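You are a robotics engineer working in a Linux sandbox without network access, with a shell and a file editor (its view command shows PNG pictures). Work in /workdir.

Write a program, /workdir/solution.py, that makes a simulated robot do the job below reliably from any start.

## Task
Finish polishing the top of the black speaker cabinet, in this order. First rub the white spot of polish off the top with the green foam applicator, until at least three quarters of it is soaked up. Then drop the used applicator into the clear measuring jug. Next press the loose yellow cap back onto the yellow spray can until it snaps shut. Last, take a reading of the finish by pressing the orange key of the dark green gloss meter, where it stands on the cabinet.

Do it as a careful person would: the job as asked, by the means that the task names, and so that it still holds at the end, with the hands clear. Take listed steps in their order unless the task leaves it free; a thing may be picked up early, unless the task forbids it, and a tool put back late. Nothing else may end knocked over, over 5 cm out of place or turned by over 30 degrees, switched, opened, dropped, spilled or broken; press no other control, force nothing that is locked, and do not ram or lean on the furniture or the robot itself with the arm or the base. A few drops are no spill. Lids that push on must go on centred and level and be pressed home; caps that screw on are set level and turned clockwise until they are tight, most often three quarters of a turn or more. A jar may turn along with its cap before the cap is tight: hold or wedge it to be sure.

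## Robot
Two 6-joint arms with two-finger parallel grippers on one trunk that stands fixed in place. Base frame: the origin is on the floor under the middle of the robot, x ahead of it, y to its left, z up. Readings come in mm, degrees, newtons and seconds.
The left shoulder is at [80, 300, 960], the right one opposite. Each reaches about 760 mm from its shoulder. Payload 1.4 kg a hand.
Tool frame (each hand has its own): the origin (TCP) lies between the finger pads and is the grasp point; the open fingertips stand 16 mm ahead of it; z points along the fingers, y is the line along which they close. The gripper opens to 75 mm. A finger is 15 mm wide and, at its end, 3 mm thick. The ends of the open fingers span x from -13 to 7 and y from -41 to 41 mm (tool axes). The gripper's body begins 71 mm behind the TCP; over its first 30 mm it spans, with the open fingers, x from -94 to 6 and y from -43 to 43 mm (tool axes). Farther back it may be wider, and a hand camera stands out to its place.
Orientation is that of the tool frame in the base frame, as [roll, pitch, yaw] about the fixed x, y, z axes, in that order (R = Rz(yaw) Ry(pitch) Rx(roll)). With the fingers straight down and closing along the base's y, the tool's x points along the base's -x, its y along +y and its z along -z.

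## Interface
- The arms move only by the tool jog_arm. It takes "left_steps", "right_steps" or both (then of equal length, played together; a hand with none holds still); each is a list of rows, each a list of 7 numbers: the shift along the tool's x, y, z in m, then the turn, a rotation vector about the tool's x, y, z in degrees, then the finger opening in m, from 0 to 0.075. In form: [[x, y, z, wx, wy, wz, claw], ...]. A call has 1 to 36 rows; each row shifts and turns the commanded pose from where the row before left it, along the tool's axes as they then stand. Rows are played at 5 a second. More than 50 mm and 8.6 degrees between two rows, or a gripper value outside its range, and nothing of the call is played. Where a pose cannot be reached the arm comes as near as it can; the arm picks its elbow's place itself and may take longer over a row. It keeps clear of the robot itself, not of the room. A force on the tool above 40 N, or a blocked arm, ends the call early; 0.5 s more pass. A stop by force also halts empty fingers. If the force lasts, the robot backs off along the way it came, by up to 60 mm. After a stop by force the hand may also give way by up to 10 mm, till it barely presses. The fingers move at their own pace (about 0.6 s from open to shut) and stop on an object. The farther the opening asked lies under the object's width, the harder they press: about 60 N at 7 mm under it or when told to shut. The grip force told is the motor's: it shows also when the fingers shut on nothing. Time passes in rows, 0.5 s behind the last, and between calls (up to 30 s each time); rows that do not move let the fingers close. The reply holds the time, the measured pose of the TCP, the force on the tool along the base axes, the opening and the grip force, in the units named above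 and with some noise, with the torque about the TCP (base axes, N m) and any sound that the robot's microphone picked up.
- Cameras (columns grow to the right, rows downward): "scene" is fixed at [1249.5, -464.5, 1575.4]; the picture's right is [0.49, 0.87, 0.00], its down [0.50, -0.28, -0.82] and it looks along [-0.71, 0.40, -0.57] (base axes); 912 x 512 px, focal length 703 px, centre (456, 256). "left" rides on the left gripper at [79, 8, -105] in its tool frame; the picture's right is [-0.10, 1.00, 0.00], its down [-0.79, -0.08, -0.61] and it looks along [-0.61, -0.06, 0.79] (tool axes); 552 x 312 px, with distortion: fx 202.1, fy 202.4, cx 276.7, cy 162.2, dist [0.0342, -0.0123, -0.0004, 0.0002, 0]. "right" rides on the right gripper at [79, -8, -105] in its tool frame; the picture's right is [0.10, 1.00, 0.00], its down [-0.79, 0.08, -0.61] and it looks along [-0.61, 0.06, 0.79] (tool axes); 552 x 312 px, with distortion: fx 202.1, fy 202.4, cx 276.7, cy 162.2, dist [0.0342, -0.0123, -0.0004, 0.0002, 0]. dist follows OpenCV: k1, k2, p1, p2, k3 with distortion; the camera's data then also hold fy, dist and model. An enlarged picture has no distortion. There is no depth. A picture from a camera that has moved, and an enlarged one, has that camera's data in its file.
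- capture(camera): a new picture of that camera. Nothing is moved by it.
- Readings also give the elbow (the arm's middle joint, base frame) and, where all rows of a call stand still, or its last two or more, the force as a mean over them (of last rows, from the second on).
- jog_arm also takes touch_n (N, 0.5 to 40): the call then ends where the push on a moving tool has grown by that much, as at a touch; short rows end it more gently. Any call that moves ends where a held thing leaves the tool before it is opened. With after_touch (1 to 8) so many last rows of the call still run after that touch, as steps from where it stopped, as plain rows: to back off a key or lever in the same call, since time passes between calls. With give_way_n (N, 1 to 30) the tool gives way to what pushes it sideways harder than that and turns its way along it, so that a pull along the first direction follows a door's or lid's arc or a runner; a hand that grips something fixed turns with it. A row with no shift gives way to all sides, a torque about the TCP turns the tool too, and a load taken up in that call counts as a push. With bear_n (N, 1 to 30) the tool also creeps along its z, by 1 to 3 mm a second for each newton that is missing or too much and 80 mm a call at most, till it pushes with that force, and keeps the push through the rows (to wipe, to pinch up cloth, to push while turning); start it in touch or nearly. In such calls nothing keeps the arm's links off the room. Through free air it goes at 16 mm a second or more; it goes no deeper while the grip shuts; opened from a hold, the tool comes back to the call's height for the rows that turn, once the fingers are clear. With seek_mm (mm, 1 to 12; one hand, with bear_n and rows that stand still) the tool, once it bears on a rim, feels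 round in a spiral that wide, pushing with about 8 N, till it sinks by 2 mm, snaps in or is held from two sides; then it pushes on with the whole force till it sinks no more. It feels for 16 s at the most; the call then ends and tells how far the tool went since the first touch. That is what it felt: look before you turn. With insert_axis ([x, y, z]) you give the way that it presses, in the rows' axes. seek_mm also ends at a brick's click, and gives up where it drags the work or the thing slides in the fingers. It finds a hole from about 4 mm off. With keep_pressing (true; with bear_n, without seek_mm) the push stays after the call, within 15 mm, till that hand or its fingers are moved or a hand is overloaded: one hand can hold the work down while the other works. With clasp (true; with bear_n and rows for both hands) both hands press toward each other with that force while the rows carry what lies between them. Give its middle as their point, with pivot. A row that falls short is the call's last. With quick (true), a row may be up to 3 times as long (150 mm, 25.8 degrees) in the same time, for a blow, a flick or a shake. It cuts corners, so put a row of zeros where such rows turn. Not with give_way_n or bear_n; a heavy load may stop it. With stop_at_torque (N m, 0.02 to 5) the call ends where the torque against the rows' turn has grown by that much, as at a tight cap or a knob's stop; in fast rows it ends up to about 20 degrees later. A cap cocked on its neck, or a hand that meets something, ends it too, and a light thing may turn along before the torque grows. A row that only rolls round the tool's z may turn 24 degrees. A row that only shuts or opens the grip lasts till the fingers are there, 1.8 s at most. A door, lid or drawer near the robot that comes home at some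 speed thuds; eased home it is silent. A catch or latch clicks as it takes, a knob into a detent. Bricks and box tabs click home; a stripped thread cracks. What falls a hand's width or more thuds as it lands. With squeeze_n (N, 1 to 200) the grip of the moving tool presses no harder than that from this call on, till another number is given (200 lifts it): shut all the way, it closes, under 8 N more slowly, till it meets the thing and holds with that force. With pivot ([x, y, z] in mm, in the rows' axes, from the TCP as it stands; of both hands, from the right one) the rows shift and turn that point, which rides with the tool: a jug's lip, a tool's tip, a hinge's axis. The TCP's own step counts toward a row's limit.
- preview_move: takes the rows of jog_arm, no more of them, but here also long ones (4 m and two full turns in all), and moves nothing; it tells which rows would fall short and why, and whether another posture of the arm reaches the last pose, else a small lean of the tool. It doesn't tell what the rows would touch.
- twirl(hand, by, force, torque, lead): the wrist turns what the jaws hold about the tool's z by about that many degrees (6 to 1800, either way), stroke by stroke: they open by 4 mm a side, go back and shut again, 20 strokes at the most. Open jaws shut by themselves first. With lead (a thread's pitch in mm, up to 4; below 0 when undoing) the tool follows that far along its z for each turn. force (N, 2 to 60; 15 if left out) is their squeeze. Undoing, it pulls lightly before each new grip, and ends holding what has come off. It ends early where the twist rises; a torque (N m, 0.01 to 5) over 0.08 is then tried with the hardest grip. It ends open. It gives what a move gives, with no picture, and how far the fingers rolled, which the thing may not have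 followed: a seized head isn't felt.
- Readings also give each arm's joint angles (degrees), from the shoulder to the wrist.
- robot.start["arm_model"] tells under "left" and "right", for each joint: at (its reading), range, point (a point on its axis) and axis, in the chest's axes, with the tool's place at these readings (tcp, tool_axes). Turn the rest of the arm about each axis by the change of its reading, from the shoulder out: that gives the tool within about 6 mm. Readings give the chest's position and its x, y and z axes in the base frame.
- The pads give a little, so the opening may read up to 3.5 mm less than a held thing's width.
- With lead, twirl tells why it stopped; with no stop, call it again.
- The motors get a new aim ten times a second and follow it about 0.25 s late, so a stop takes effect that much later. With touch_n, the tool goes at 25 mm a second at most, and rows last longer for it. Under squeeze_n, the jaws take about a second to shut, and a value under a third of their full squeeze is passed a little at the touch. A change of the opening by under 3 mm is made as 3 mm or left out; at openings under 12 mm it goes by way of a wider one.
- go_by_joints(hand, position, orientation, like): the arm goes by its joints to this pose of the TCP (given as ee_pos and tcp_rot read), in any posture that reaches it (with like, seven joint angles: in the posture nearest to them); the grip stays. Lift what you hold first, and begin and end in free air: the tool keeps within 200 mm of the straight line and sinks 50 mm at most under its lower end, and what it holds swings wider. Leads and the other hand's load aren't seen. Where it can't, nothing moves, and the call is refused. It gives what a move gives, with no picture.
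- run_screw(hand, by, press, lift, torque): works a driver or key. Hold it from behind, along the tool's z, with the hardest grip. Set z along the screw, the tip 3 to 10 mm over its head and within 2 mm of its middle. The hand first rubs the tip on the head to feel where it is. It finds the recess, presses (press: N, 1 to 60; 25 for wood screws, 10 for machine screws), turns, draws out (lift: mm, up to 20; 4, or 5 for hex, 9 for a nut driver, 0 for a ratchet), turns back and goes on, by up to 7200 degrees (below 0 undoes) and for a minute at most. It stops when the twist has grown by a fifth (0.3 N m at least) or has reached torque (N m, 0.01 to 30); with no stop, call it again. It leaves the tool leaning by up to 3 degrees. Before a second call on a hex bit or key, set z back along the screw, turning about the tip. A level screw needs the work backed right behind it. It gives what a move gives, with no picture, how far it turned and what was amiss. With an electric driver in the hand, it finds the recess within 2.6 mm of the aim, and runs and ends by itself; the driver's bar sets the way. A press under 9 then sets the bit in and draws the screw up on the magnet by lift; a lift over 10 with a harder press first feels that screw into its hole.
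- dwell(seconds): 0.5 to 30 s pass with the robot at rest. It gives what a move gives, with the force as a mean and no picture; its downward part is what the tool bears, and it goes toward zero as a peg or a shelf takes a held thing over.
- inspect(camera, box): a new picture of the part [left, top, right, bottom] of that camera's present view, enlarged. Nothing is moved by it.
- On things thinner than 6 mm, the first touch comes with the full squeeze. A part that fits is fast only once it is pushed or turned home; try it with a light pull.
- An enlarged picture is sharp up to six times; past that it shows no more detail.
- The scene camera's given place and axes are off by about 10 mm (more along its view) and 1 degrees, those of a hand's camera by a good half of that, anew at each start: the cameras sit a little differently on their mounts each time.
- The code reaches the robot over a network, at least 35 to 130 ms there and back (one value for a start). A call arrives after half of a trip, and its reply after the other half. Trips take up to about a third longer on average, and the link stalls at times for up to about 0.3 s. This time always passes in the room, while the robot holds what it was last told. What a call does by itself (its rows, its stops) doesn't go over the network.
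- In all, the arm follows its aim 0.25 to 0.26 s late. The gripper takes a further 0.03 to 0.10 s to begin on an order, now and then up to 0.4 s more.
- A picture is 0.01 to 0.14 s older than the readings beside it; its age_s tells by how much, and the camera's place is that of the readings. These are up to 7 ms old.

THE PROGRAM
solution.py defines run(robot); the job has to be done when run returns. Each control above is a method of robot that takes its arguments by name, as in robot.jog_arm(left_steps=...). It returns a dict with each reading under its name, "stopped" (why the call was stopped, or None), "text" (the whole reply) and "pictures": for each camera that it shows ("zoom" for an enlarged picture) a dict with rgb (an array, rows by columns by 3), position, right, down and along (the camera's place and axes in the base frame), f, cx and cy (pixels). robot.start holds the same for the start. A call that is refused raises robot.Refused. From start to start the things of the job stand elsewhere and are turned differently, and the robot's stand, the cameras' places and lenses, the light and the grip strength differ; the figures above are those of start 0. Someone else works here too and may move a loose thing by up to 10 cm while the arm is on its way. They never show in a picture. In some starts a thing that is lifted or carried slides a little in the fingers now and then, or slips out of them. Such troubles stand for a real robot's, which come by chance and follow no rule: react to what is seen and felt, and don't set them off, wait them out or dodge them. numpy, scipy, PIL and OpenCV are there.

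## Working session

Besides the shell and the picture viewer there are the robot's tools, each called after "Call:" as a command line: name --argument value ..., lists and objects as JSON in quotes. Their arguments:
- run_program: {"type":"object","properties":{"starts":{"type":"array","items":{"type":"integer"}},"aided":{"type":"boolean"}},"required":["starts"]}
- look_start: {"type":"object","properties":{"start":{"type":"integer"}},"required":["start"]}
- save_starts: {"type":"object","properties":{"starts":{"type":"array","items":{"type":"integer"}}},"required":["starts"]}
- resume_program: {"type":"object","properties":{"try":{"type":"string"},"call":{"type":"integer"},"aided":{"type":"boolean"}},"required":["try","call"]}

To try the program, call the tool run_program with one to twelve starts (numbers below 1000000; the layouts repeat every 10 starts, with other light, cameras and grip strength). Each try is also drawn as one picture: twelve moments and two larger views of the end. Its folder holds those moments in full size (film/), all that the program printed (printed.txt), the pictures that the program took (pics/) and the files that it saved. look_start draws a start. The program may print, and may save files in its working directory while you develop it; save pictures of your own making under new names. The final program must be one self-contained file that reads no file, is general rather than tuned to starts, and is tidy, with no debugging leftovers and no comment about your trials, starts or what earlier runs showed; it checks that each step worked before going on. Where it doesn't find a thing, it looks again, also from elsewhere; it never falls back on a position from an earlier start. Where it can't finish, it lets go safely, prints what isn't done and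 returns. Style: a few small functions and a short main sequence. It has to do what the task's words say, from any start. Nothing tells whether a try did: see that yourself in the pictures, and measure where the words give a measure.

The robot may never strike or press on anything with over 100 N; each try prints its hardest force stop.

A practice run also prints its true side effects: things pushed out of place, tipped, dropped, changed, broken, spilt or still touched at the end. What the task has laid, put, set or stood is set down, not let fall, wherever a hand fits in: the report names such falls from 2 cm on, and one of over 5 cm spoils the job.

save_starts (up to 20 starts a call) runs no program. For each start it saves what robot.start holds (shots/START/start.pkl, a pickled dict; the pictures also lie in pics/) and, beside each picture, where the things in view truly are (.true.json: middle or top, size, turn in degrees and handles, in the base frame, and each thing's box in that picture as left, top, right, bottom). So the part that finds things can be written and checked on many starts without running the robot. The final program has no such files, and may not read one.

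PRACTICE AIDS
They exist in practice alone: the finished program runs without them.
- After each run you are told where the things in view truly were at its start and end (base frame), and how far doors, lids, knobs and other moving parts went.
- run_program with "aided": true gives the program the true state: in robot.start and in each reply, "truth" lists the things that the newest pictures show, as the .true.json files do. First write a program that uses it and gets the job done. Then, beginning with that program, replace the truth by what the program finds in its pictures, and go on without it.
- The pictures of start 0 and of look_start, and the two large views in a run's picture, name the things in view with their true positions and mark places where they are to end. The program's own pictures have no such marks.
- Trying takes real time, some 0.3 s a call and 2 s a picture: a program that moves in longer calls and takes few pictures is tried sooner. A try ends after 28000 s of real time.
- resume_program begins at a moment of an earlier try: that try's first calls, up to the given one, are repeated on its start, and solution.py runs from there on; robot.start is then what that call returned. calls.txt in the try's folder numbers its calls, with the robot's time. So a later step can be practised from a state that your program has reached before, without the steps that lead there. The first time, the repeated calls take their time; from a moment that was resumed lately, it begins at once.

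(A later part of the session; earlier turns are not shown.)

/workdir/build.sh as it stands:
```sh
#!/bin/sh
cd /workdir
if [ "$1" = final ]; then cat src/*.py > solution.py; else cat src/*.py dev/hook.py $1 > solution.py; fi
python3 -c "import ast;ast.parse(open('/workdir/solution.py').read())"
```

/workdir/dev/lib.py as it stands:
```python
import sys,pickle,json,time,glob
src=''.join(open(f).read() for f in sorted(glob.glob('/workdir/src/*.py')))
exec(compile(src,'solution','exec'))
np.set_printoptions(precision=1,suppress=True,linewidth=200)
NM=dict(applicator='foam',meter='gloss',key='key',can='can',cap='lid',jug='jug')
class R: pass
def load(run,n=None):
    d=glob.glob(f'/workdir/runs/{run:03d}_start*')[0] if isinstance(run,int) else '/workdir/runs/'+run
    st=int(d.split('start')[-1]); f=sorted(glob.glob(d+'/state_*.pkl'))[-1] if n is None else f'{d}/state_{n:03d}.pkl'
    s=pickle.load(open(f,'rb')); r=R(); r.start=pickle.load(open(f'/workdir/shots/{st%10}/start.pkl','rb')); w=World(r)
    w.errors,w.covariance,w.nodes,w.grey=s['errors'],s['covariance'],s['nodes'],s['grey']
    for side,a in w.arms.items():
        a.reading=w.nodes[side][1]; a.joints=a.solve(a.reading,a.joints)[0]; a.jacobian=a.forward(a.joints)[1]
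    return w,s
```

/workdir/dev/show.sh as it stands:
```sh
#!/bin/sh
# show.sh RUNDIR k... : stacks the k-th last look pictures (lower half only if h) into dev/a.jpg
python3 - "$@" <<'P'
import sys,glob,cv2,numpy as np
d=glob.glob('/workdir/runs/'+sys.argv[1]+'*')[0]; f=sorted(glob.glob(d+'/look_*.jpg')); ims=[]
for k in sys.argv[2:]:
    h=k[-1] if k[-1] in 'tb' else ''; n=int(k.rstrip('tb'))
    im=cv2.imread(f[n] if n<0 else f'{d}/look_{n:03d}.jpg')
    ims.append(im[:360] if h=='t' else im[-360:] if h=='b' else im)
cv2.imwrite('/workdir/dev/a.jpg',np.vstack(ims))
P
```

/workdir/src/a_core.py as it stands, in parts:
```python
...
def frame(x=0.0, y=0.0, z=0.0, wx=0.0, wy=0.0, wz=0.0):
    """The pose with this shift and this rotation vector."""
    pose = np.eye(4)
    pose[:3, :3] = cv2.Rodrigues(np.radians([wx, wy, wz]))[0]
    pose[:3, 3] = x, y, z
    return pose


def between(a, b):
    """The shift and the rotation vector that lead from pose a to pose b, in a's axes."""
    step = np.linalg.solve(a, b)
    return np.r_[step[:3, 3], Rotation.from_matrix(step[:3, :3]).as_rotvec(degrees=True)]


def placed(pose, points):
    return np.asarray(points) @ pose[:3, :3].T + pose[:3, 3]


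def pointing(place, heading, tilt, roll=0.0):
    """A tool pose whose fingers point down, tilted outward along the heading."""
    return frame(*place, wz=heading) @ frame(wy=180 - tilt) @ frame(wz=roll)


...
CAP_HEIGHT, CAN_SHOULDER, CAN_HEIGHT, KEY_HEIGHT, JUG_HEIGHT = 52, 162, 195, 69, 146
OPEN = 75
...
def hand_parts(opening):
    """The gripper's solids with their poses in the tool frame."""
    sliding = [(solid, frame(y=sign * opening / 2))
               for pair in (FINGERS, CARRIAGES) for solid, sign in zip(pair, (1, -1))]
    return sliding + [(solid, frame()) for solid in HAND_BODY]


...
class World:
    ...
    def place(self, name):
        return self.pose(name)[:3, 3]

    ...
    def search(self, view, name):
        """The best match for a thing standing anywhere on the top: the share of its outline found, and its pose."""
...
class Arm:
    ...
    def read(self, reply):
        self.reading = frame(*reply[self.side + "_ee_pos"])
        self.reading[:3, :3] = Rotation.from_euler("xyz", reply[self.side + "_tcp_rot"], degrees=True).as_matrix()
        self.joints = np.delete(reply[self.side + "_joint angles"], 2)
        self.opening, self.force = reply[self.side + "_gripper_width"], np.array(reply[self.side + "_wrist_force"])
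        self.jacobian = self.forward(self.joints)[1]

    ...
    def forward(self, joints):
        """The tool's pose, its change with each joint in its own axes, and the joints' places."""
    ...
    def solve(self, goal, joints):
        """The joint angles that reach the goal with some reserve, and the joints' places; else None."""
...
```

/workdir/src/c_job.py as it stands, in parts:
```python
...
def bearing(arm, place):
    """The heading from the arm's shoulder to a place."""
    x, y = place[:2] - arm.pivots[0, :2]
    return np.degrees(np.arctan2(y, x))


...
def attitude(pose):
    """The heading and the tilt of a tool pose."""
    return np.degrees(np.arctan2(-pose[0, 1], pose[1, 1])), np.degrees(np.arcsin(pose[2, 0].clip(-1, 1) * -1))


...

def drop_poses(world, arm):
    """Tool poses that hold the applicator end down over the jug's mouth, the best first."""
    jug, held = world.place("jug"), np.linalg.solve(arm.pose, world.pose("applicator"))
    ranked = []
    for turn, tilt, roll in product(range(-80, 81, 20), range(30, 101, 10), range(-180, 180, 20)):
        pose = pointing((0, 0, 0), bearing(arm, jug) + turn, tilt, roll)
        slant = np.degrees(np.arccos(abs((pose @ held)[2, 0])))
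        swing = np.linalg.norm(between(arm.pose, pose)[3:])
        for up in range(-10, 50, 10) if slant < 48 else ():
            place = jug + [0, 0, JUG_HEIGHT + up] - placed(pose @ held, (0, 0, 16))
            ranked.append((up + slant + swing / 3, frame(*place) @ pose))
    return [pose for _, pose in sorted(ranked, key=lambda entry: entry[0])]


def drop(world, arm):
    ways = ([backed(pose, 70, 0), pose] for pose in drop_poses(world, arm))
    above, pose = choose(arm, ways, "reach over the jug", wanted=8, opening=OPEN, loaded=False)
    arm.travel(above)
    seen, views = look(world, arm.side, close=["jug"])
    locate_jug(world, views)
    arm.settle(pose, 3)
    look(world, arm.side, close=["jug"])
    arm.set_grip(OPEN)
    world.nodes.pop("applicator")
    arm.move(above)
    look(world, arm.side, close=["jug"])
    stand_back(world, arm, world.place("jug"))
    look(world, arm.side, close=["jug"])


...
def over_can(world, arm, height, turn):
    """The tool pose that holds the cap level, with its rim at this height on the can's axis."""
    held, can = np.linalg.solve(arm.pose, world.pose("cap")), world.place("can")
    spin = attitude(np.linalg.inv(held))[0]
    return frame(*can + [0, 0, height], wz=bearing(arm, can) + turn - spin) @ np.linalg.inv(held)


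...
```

```bash
cd /workdir; python3 - <<'E'
s=open('/workdir/src/c_job.py').read()
a=s.index('def drop_poses'); b=s.index('def drop(')
s=s[:a]+'''def drop_poses(world, arm):
    """Tool poses that hold the applicator end down, close over the jug's mouth, the best first."""
    jug, held = world.place("jug"), np.linalg.solve(arm.pose, world.pose("applicator"))
    hand = np.vstack([placed(pose, solid.corners) for solid, pose in hand_parts(OPEN)])
    ranked = []
    for turn, tilt, roll in product(range(-80, 81, 20), range(30, 101, 10), range(-180, 180, 20)):
        pose = pointing((0, 0, 0), bearing(arm, jug) + turn, tilt, roll)
        slant, middle = np.degrees(np.arccos(abs((pose @ held)[2, 0]))), placed(pose @ held, (0, 0, 16))
        up = JUG_HEIGHT + 10 - placed(pose, hand)[:, 2].min()
        if slant < 48:
            cost = up + middle[2] + 1.5 * slant + np.linalg.norm(between(arm.pose, pose)[3:]) / 4
            ranked.append((cost, frame(*jug + [*-middle[:2], up]) @ pose))
    return [pose for _, pose in sorted(ranked, key=lambda entry: entry[0])]


'''+s[b:]
s=s.replace('''    spin = attitude(np.linalg.inv(held))[0]
    return frame(*can + [0, 0, height], wz=bearing(arm, can) + turn - spin) @ np.linalg.inv(held)''','''    spin = attitude(np.linalg.inv(held))[0]
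    return frame(*can + [0, 0, height], wz=bearing(arm, can) + turn - spin) @ np.linalg.inv(held)''')
open('/workdir/src/c_job.py','w').write(s)
E
./build.sh
```

```text
(no output)
```

Call:
run_program --starts '[0]' --aided true

```text
start 0: the program ran to its end; ended at 124 s after 121 calls; force stops 0; side effects: none; picture: runs/012_start0/film.png
truly, at the start (base frame, mm): green foam applicator middle [546.0, 131.0, 767.0]; measuring jug middle [540.0, 265.0, 823.0], turned 90.0 degrees; furniture polish can middle [498.0, -219.0, 847.0], turned -78.0 degrees; orange meter key middle [573.0, -130.0, 816.0], slid to -0.0 (shut 0.0, open 3.0); masking disc middle [543.0, 378.0, 747.0], turned 127.0 degrees; masking disc middle [542.0, 171.0, 747.0], turned 90.0 degrees; lid middle [600.0, -240.0, 776.0], turned 90.0 degrees; gloss meter middle [540.0, -130.0, 781.0], turned 90.0 degrees; masked speaker cabinet middle [542.0, 255.0, 584.0], turned 90.0 degrees; masking disc middle [543.0, 584.0, 747.0], turned 164.0 degrees
truly, at the end (base frame, mm): green foam applicator middle [548.0, 249.0, 802.0]; measuring jug middle [540.0, 265.0, 823.0], turned 90.0 degrees; furniture polish can middle [500.0, -220.0, 847.0], turned -79.0 degrees; orange meter key middle [573.0, -130.0, 816.0], slid to -0.0 (shut 0.0, open 3.0); lid middle [500.0, -220.0, 940.0], turned 27.0 degrees; gloss meter middle [540.0, -130.0, 781.0], turned 90.0 degrees; masking disc middle [542.0, 171.0, 747.0], turned 90.0 degrees; masking disc middle [543.0, 378.0, 747.0], turned 127.0 degrees; masking disc middle [543.0, 584.0, 747.0], turned 164.0 degrees
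truly, parts that move: orange meter key slides from 0 (shut) to 3 (open) mm: -0 at the start, -0 to -0 on the way, -0 at the end
180 [  0.5   1.6 180.8] [-6.9 -1.2 -2.2] 
177 [ -0.1   1.  177.5] [0.8 1.3 1.5] 
174 [ -0.4   0.3 174. ] [0.  0.5 0.7] 
171 [ -0.8   0.1 171.7] [-0.9  0.   2.3] 
168 [  0.8   0.1 167. ] [-0.9  0.4  2.2] 
165 [  0.7   0.7 165.2] [-3.9  0.6  1.9] 
162 [  1.3   1.  165.3] [3.  1.  4.1] 
159 [  7.    1.6 166.1] [4.1 1.8 7.2] 
156 [  4.4   0.6 164.8] [-5.  -0.3  5.6] 
153 [  4.    0.6 163.9] [-4.6 -0.2  9.1] 
150 [  9.7   1.  163. ] [-3.  -0.8 13.1]
```

```bash
cd /workdir; tail -n +19 runs/012*/log.txt | sed 's/<run//g; s/ jog / /' | cut -c1-170; ls runs/012*/*.jpg | tr '\n' ' ' | sed 's/runs.012_start0.look_//g'
```

```text
 34 t=36 l n=8 move<travel<drop  pos=[545.6 132.8 949. ] F=[-3.6  1.9 -3. ] w=41.8 g=5.6  
 35 t=42 l n=27 move<travel<drop  pos=[ 529.6  237.8 1001.5] F=[ 5.6 -4.1  1.4] w=41.8 g=5.9  
 39 LOOK app 1.00 [-3,4,-2] | met 0.99 [-3,1,1] | key 1.00 [-4,1,2] | can 0.71 [-3,1,1] | cap 1.00 [-4,0,1] | jug [-2,-1,1] top 751.0
 40 t=47 l n=7 move<settle<drop  pos=[532.  242.5 936.8] F=[ 1.1 -0.9  0.3] w=41.8 g=5.5  
 41 t=48 l n=1 move<settle<drop  pos=[531.4 242.5 933.7] F=[0.  0.7 2.2] w=41.8 g=5.7  
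 45 LOOK app 0.98 [-5,5,-5] | met 1.00 [-3,0,1] | key 1.00 [-4,0,1] | can 0.71 [-3,0,1] | cap 1.00 [-4,0,0] | jug [1,-1,1] top 750.6
 46 t=51 l n=2 set_grip<drop  pos=[531.3 242.5 933.6] F=[-0.4 -0.2  1.8] w=74.8 g=0.1  
 47 t=52 l n=4 move<drop  pos=[534.3 240.5 998.8] F=[-1.2  1.5 -1.9] w=74.8 g=0.0  
 51 LOOK met 1.00 [-3,0,1] | key 1.00 [-4,0,1] | can 0.73 [-3,0,1] | cap 1.00 [-4,0,0] | jug [1,-2,0] top 750.5
 52 t=61 l n=26 move<travel<stand_back<drop  pos=[ 372.4  265.9 1005.7] F=[ 4.1 -0.8  3.5] w=74.8 g=0.1  
 56 LOOK met 0.84 [-3,0,2] | key 0.93 [-3,1,2] | can 0.75 [-3,0,2] | cap 0.99 [-4,0,1] | jug [1,-2,2] top 751.5
 57 t=64 r n=2 set_grip<pick<cap_can  pos=[ 369.7 -256.1  993.9] F=[ 1.1 -0.3  0.5] w=75.0 g=0.0  
 58 t=67 r n=13 move<travel<pick<cap_can  pos=[ 519.8 -277.9  995.2] F=[-9.3  2.3 -4.3] w=75.0 g=0.0  
 59 t=70 r n=8 move<travel<pick<cap_can  pos=[ 587.3 -271.5  853.9] F=[-14.5   1.8  -0.4] w=75.0 g=0.0  
 63 LOOK met 0.94 [-1,1,2] | key 1.00 [-1,2,2] | can 0.72 [-1,1,2] | cap 1.00 [-1,1,1] | jug [1,-1,2] top 751.9
 64 t=74 r n=6 move<settle<pick<cap_can  pos=[ 596.1 -249.8  804. ] F=[-12.5   0.4  -0.6] w=75.0 g=0.1  
 65 t=74 r n=1 move<settle<pick<cap_can  pos=[ 590.3 -250.2  799.8] F=[12.7 -0.8 -2. ] w=75.0 g=0.0  
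 66 t=75 r n=1 move<settle<pick<cap_can  pos=[ 593.8 -250.4  808.4] F=[-5.6 -0.6 -1.2] w=75.0 g=0.1  
 67 t=76 r n=1 move<settle<pick<cap_can  pos=[ 594.3 -251.6  807.8] F=[-4.6  0.7 -0.9] w=75.0 g=0.1  
 68 t=77 r n=1 move<settle<pick<cap_can  pos=[ 594.8 -251.4  807.9] F=[ 4.2 -0.2 -0.2] w=75.0 g=0.1  
 69 t=78 r n=1 move<settle<pick<cap_can  pos=[ 591.6 -251.4  802.3] F=[ 7.4 -0.2 -0.8] w=75.0 g=0.2  
 73 LOOK met 0.87 [0,2,1] | key 1.00 [0,2,1] | can 0.84 [-1,2,1] | cap 1.00 [-1,2,0] | jug [1,-2,1] top 750.6
 74 t=82 r n=4 move<settle<pick<cap_can  pos=[ 602.6 -240.2  782.8] F=[-7.5  0.9  1. ] w=75.0 g=0.1  
 75 t=82 r n=1 move<settle<pick<cap_can  pos=[ 598.9 -240.4  771.2] F=[ 8.8 -0.8 -0.5] w=75.0 g=0.1  
 76 t=83 r n=1 move<settle<pick<cap_can  pos=[ 599.9 -239.   775.4] F=[-13.3   1.3   0.6] w=75.0 g=0.1  
 77 t=85 r n=2 set_grip<pick<cap_can {'squeeze_n': 35} pos=[ 601.  -238.7  778.3] F=[-14.3   0.8   1.4] w=50.6 g=34.7  
 78 t=87 r n=4 move<pick<cap_can  pos=[ 599.  -239.1  803. ] F=[ 1.7 -0.6 -2.5] w=50.4 g=33.9  
 82 LOOK met 0.89 [0,2,1] | key 1.00 [0,3,1] | can 0.86 [-1,2,1] | cap 0.75 [-4,4,-1] | jug [1,-2,1] top 750.6
 83 t=91 r n=5 move<travel<cap_can  pos=[ 600.2 -239.2  871.5] F=[6.1 0.5 0.2] w=50.4 g=33.9  
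 84 t=95 r n=15 move<travel<cap_can  pos=[ 498.4 -229.9 1149. ] F=[ 2.  -0.9  2.9] w=50.4 g=34.0  
 85 t=97 r n=8 move<travel<cap_can  pos=[ 495.7 -227.5  994.8] F=[3.9 0.2 2.2] w=50.4 g=34.1  
 89 LOOK met 0.98 [1,3,1] | key 1.00 [1,3,1] | can 0.82 [1,3,1] | cap 0.63 [2,6,2] | jug [1,-2,1] top 750.5
 90 t=101 r n=3 move<settle<cap_can  pos=[ 500.1 -223.4  975.3] F=[7.2 0.9 2.1] w=55.2 g=38.7  
 94 LOOK met 0.98 [1,3,0] | key 1.00 [1,3,1] | can 0.85 [1,2,0] | cap 0.83 [1,4,1] | jug [1,-2,0] top 750.2
 95 t=105 r n=2 move<settle<cap_can  pos=[ 499.5 -219.2  958.8] F=[-4.9 -0.8 -0.2] w=55.7 g=36.3  
 96 t=106 r n=1 move<settle<cap_can  pos=[ 499.3 -221.   958.7] F=[3.7 0.9 1.8] w=55.7 g=36.8  
100 LOOK met 0.96 [1,2,0] | key 1.00 [1,3,0] | can 0.84 [1,2,0] | cap 0.82 [2,3,1] | jug [1,-2,0] top 749.7
101 t=110 r n=1 move<cap_can  pos=[ 500.7 -220.7  956. ] F=[-6.9 -1.2 -2.2] w=55.7 g=36.9  
102 t=110 r n=1 move<cap_can  pos=[ 500.1 -221.3  952.7] F=[0.8 1.3 1.5] w=55.7 g=36.8  
103 t=111 r n=1 move<cap_can  pos=[ 500.  -222.   949.2] F=[0.  0.5 0.7] w=55.7 g=36.6  
104 t=112 r n=1 move<cap_can  pos=[ 499.6 -222.2  946.9] F=[-0.9  0.   2.3] w=55.7 g=36.7  
105 t=113 r n=1 move<cap_can  pos=[ 501.  -222.2  942.2] F=[-0.9  0.4  2.2] w=55.7 g=37.2  
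106 t=114 r n=1 move<cap_can  pos=[ 501.  -221.6  940.3] F=[-3.9  0.6  1.9] w=55.7 g=36.7  
107 t=115 r n=1 move<cap_can  pos=[ 501.5 -221.3  940.4] F=[3.  1.  4.1] w=55.7 g=37.4  
108 t=115 r n=1 move<cap_can  pos=[ 506.4 -220.9  941.1] F=[4.1 1.8 7.2] w=55.7 g=36.9  
109 t=116 r n=1 move<cap_can  pos=[ 503.8 -221.9  939.9] F=[-5.  -0.3  5.6] w=55.4 g=36.6  
110 t=117 r n=1 move<cap_can  pos=[ 503.4 -221.8  939. ] F=[-4.6 -0.2  9.1] w=55.4 g=36.7  
111 t=118 r n=1 move<cap_can  pos=[ 508.6 -221.4  938. ] F=[-3.  -0.8 13.1] w=55.4 g=36.7  ['heard: snap']
115 LOOK met 0.94 [1,3,0] | key 1.00 [1,3,0] | can* 0.35 [-26,-2,-2] | cap 0.81 [0,4,-1] | jug [1,-2,0] top 749.8
116 t=122 r n=2 set_grip<cap_can  pos=[ 487.3 -226.4  896.8] F=[ 0.1 -0.3  0.8] w=75.0 g=0.0  
117 t=124 r n=4 move<cap_can  pos=[ 461.4 -232.   967.2] F=[-0.4  1.9 -2.5] w=75.0 g=0.0  
121 LOOK met 0.95 [2,2,0] | key 1.00 [2,3,1] | can* 0.39 [-27,0,0] | cap 0.27 [-11,8,-37] | jug [1,-2,0] top 749.8
real time 279
001.jpg 004.jpg 011.jpg 018.jpg 025.jpg 033.jpg 039.jpg 045.jpg 051.jpg 056.jpg 063.jpg 073.jpg 082.jpg 089.jpg 094.jpg 100.jpg 115.jpg 121.jpg 
```

```bash
cd /workdir; dev/show.sh 012 45b 51b 56b; cp dev/a.jpg dev/b.jpg; dev/show.sh 012 82b 89b 100b 115b; grep -n -i -A3 -B1 "snap" runs/012*/texts.txt | cut -c1-300 | head; python3 - <<'E'
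import re
t=open('/workdir/runs/012_start0/texts.txt').read()
i=t.index('\n111 '); print(t[i:i+500])
E
```

```text
1011-chest axes: [[1.0, 0.0, 0.0003], [0.0, 1.0, -0.0001], [-0.0003, 0.0001, 1.0]]
1012:heard: snap
1013-116 clock: 122.0
1014-left_ee_pos: [371.5, 266.6, 1005.1]
1015-left_tcp_rot: [-179.6, 26.1, 176.9]

111 clock: 118.0
left_ee_pos: [371.5, 266.6, 1005.1]
left_tcp_rot: [-179.6, 26.1, 176.9]
left_wrist_force: [1.1, 0.0, 1.0]
left_wrist_torque: [0.02, 0.07, -0.01]
left_gripper_width: 74.8
left_finger_force: 0.1
left_joint angles: [6.2, -5.4, 0.0, 105.2, 54.0, 91.0, 2.8]
left_elbow: [55.1, 300.0, 1223.1]
right_ee_pos: [508.6, -221.4, 938.0]
right_tcp_rot: [179.7, 37.9, -170.0]
right_wrist_force: [-3.0, -0.8, 13.1]
right_wrist_torque: [-0.03, 0.22, 0.1]
right_gripper_width: 55.4
right_finger_force
```

View /workdir/dev/b.jpg

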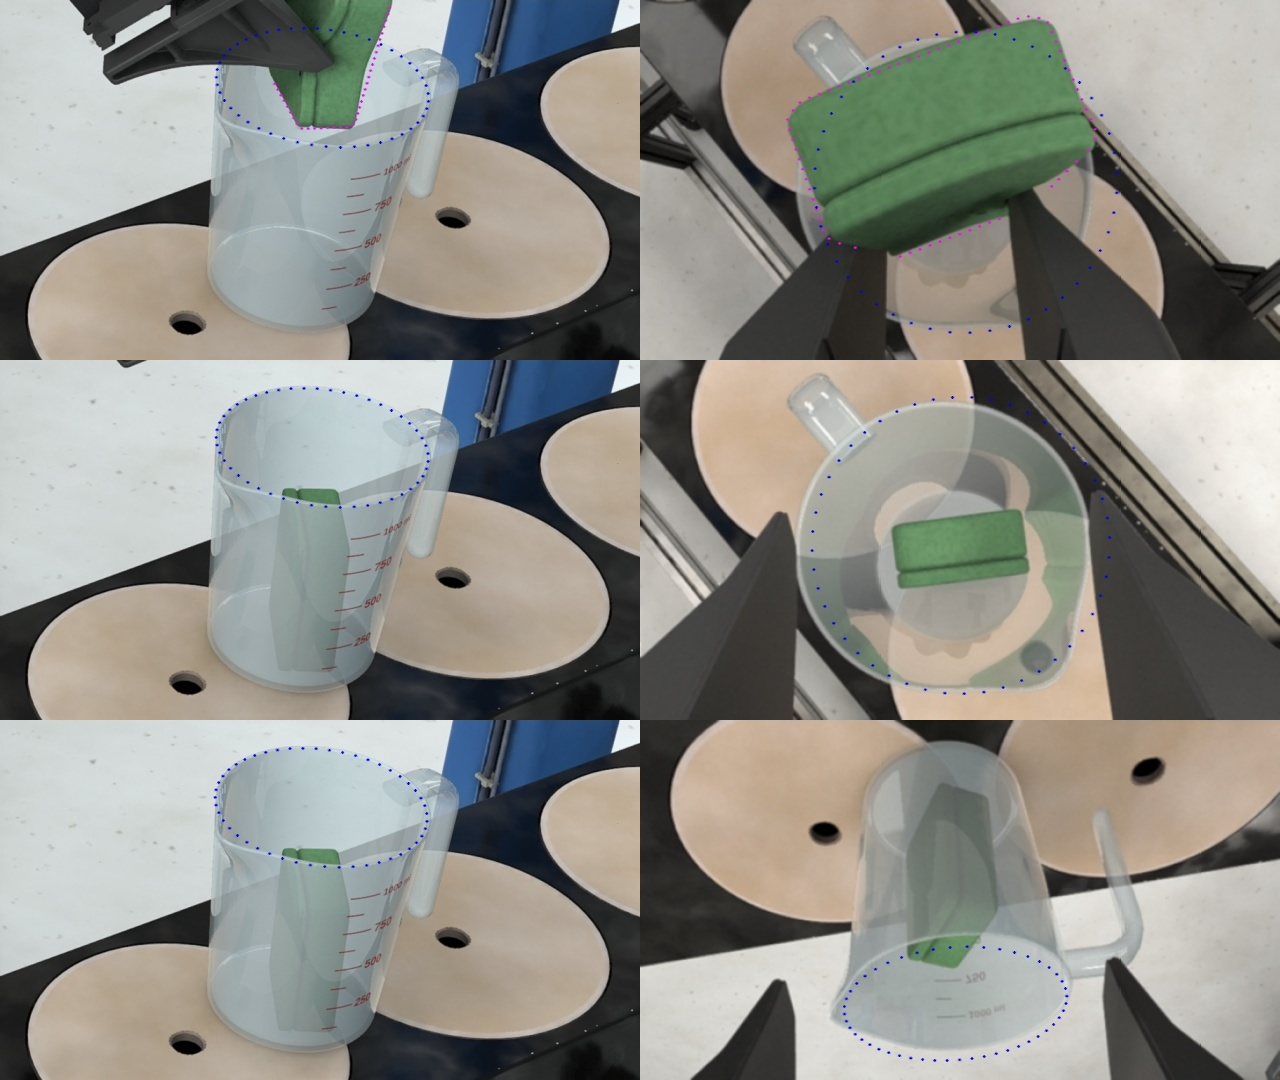

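View /workdir/dev/a.jpg

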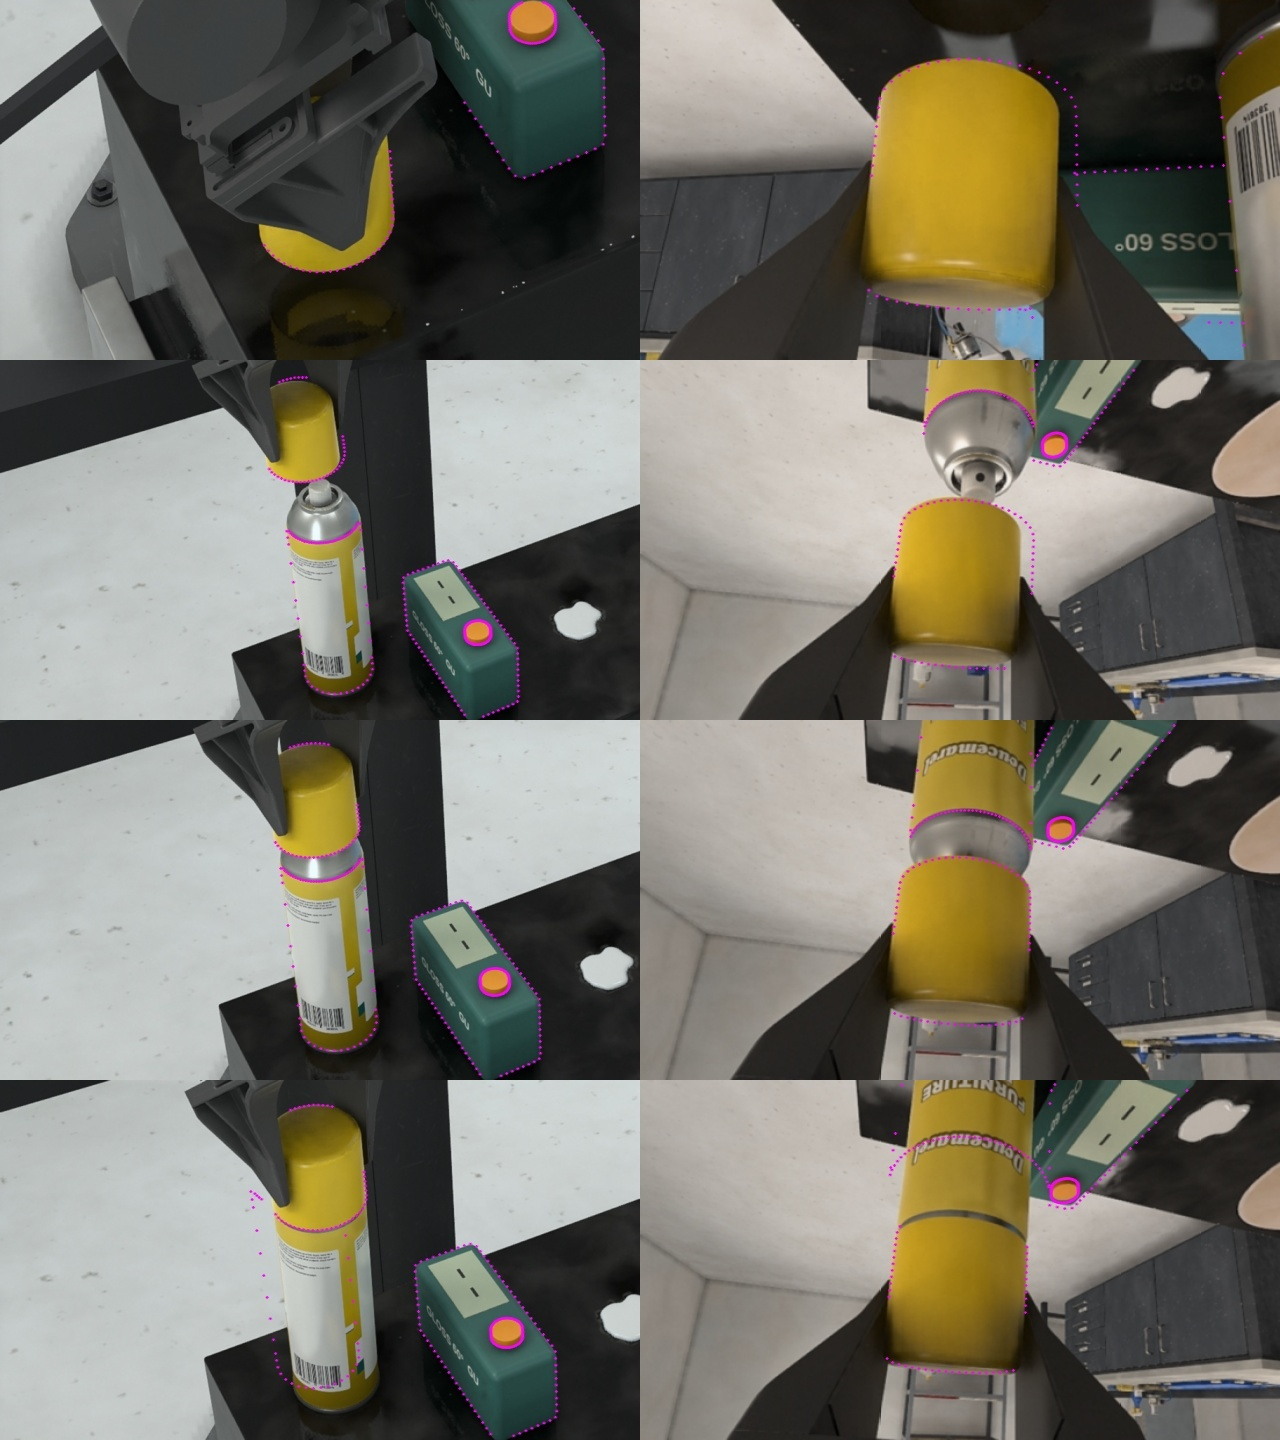

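```bash
cd /workdir; cat > dev/t_k.py <<'E'
from lib import *
import re
w,s=load(12,100); a=w.arms['right']; t=open('runs/012_start0/texts.txt').read()
def rd(n):
    b=t[t.index(f'\n{n} clock'):]; g=lambda k:np.array(eval(re.search('right_'+k+r': (.*)',b).group(1)))
    return np.delete(g('joint angles'),2),g('wrist_force'),g('wrist_torque')
np.set_printoptions(precision=2)
T=[]
for n in (106,109,110,111,116):
    q,F,M=rd(n); tool,J,_=a.forward(q); Rm=tool[:3,:3]
    tau=(J[:3].T@(Rm.T@F))/1000*180/np.pi+J[3:].T@(Rm.T@M); T.append((q,tau)); print(n,q,tau)
print('kp Nm/rad',(T[3][1]-T[4][1])/np.radians(T[3][0]-T[4][0]))
E
python3 dev/t_k.py; grep -i -E "stiff|kp" runs/012*/texts.txt | head -2; grep -h -E "heard" runs/01[12]*/texts.txt | sort | uniq -c; python3 -c "
import pickle; s=pickle.load(open('/workdir/shots/0/start.pkl','rb')); print(list(s.keys())); print(s['arm_model']['left'].keys())"
```

```text
106 [ 9.9 17.2 97.9 29.8 89.3 -0.3] [ 0.5  -0.66  0.43  0.72 -0.18  0.12]
109 [ 9.7 16.5 99.8 26.8 89.1 -0.1] [ 0.16 -2.29 -0.61  0.49 -0.08  0.13]
110 [ 9.8 16.6 99.8 26.8 89.4 -0.1] [ 0.33 -3.69 -1.84  0.14 -0.19  0.02]
111 [  9.8  16.9 100.1  25.   89.6  -0.2] [-0.02 -5.42 -3.63 -0.59 -0.03 -0.08]
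116 [  9.9  20.3 102.2  27.2  90.1  -0.2] [-0.09 -0.38 -0.32 -0.12 -0.05 -0.01]
kp Nm/rad [-35.7   84.89  90.39  12.22  -1.17   -inf]
      1 heard: snap
['stopped', 'text', 'clock', 'left_ee_pos', 'left_tcp_rot', 'left_wrist_force', 'left_wrist_torque', 'left_gripper_width', 'left_finger_force', 'left_joint angles', 'left_elbow', 'right_ee_pos', 'right_tcp_rot', 'right_wrist_force', 'right_wrist_torque', 'right_gripper_width', 'right_finger_force', 'right_joint angles', 'right_elbow', 'chest position', 'chest axes', 'pictures', 'arm_model']
dict_keys(['at', 'range', 'point', 'axis', 'slides', 'tcp', 'tool_axes'])/workdir/dev/t_k.py:12: RuntimeWarning: divide by zero encountered in divide
  print('kp Nm/rad',(T[3][1]-T[4][1])/np.radians(T[3][0]-T[4][0]))
```

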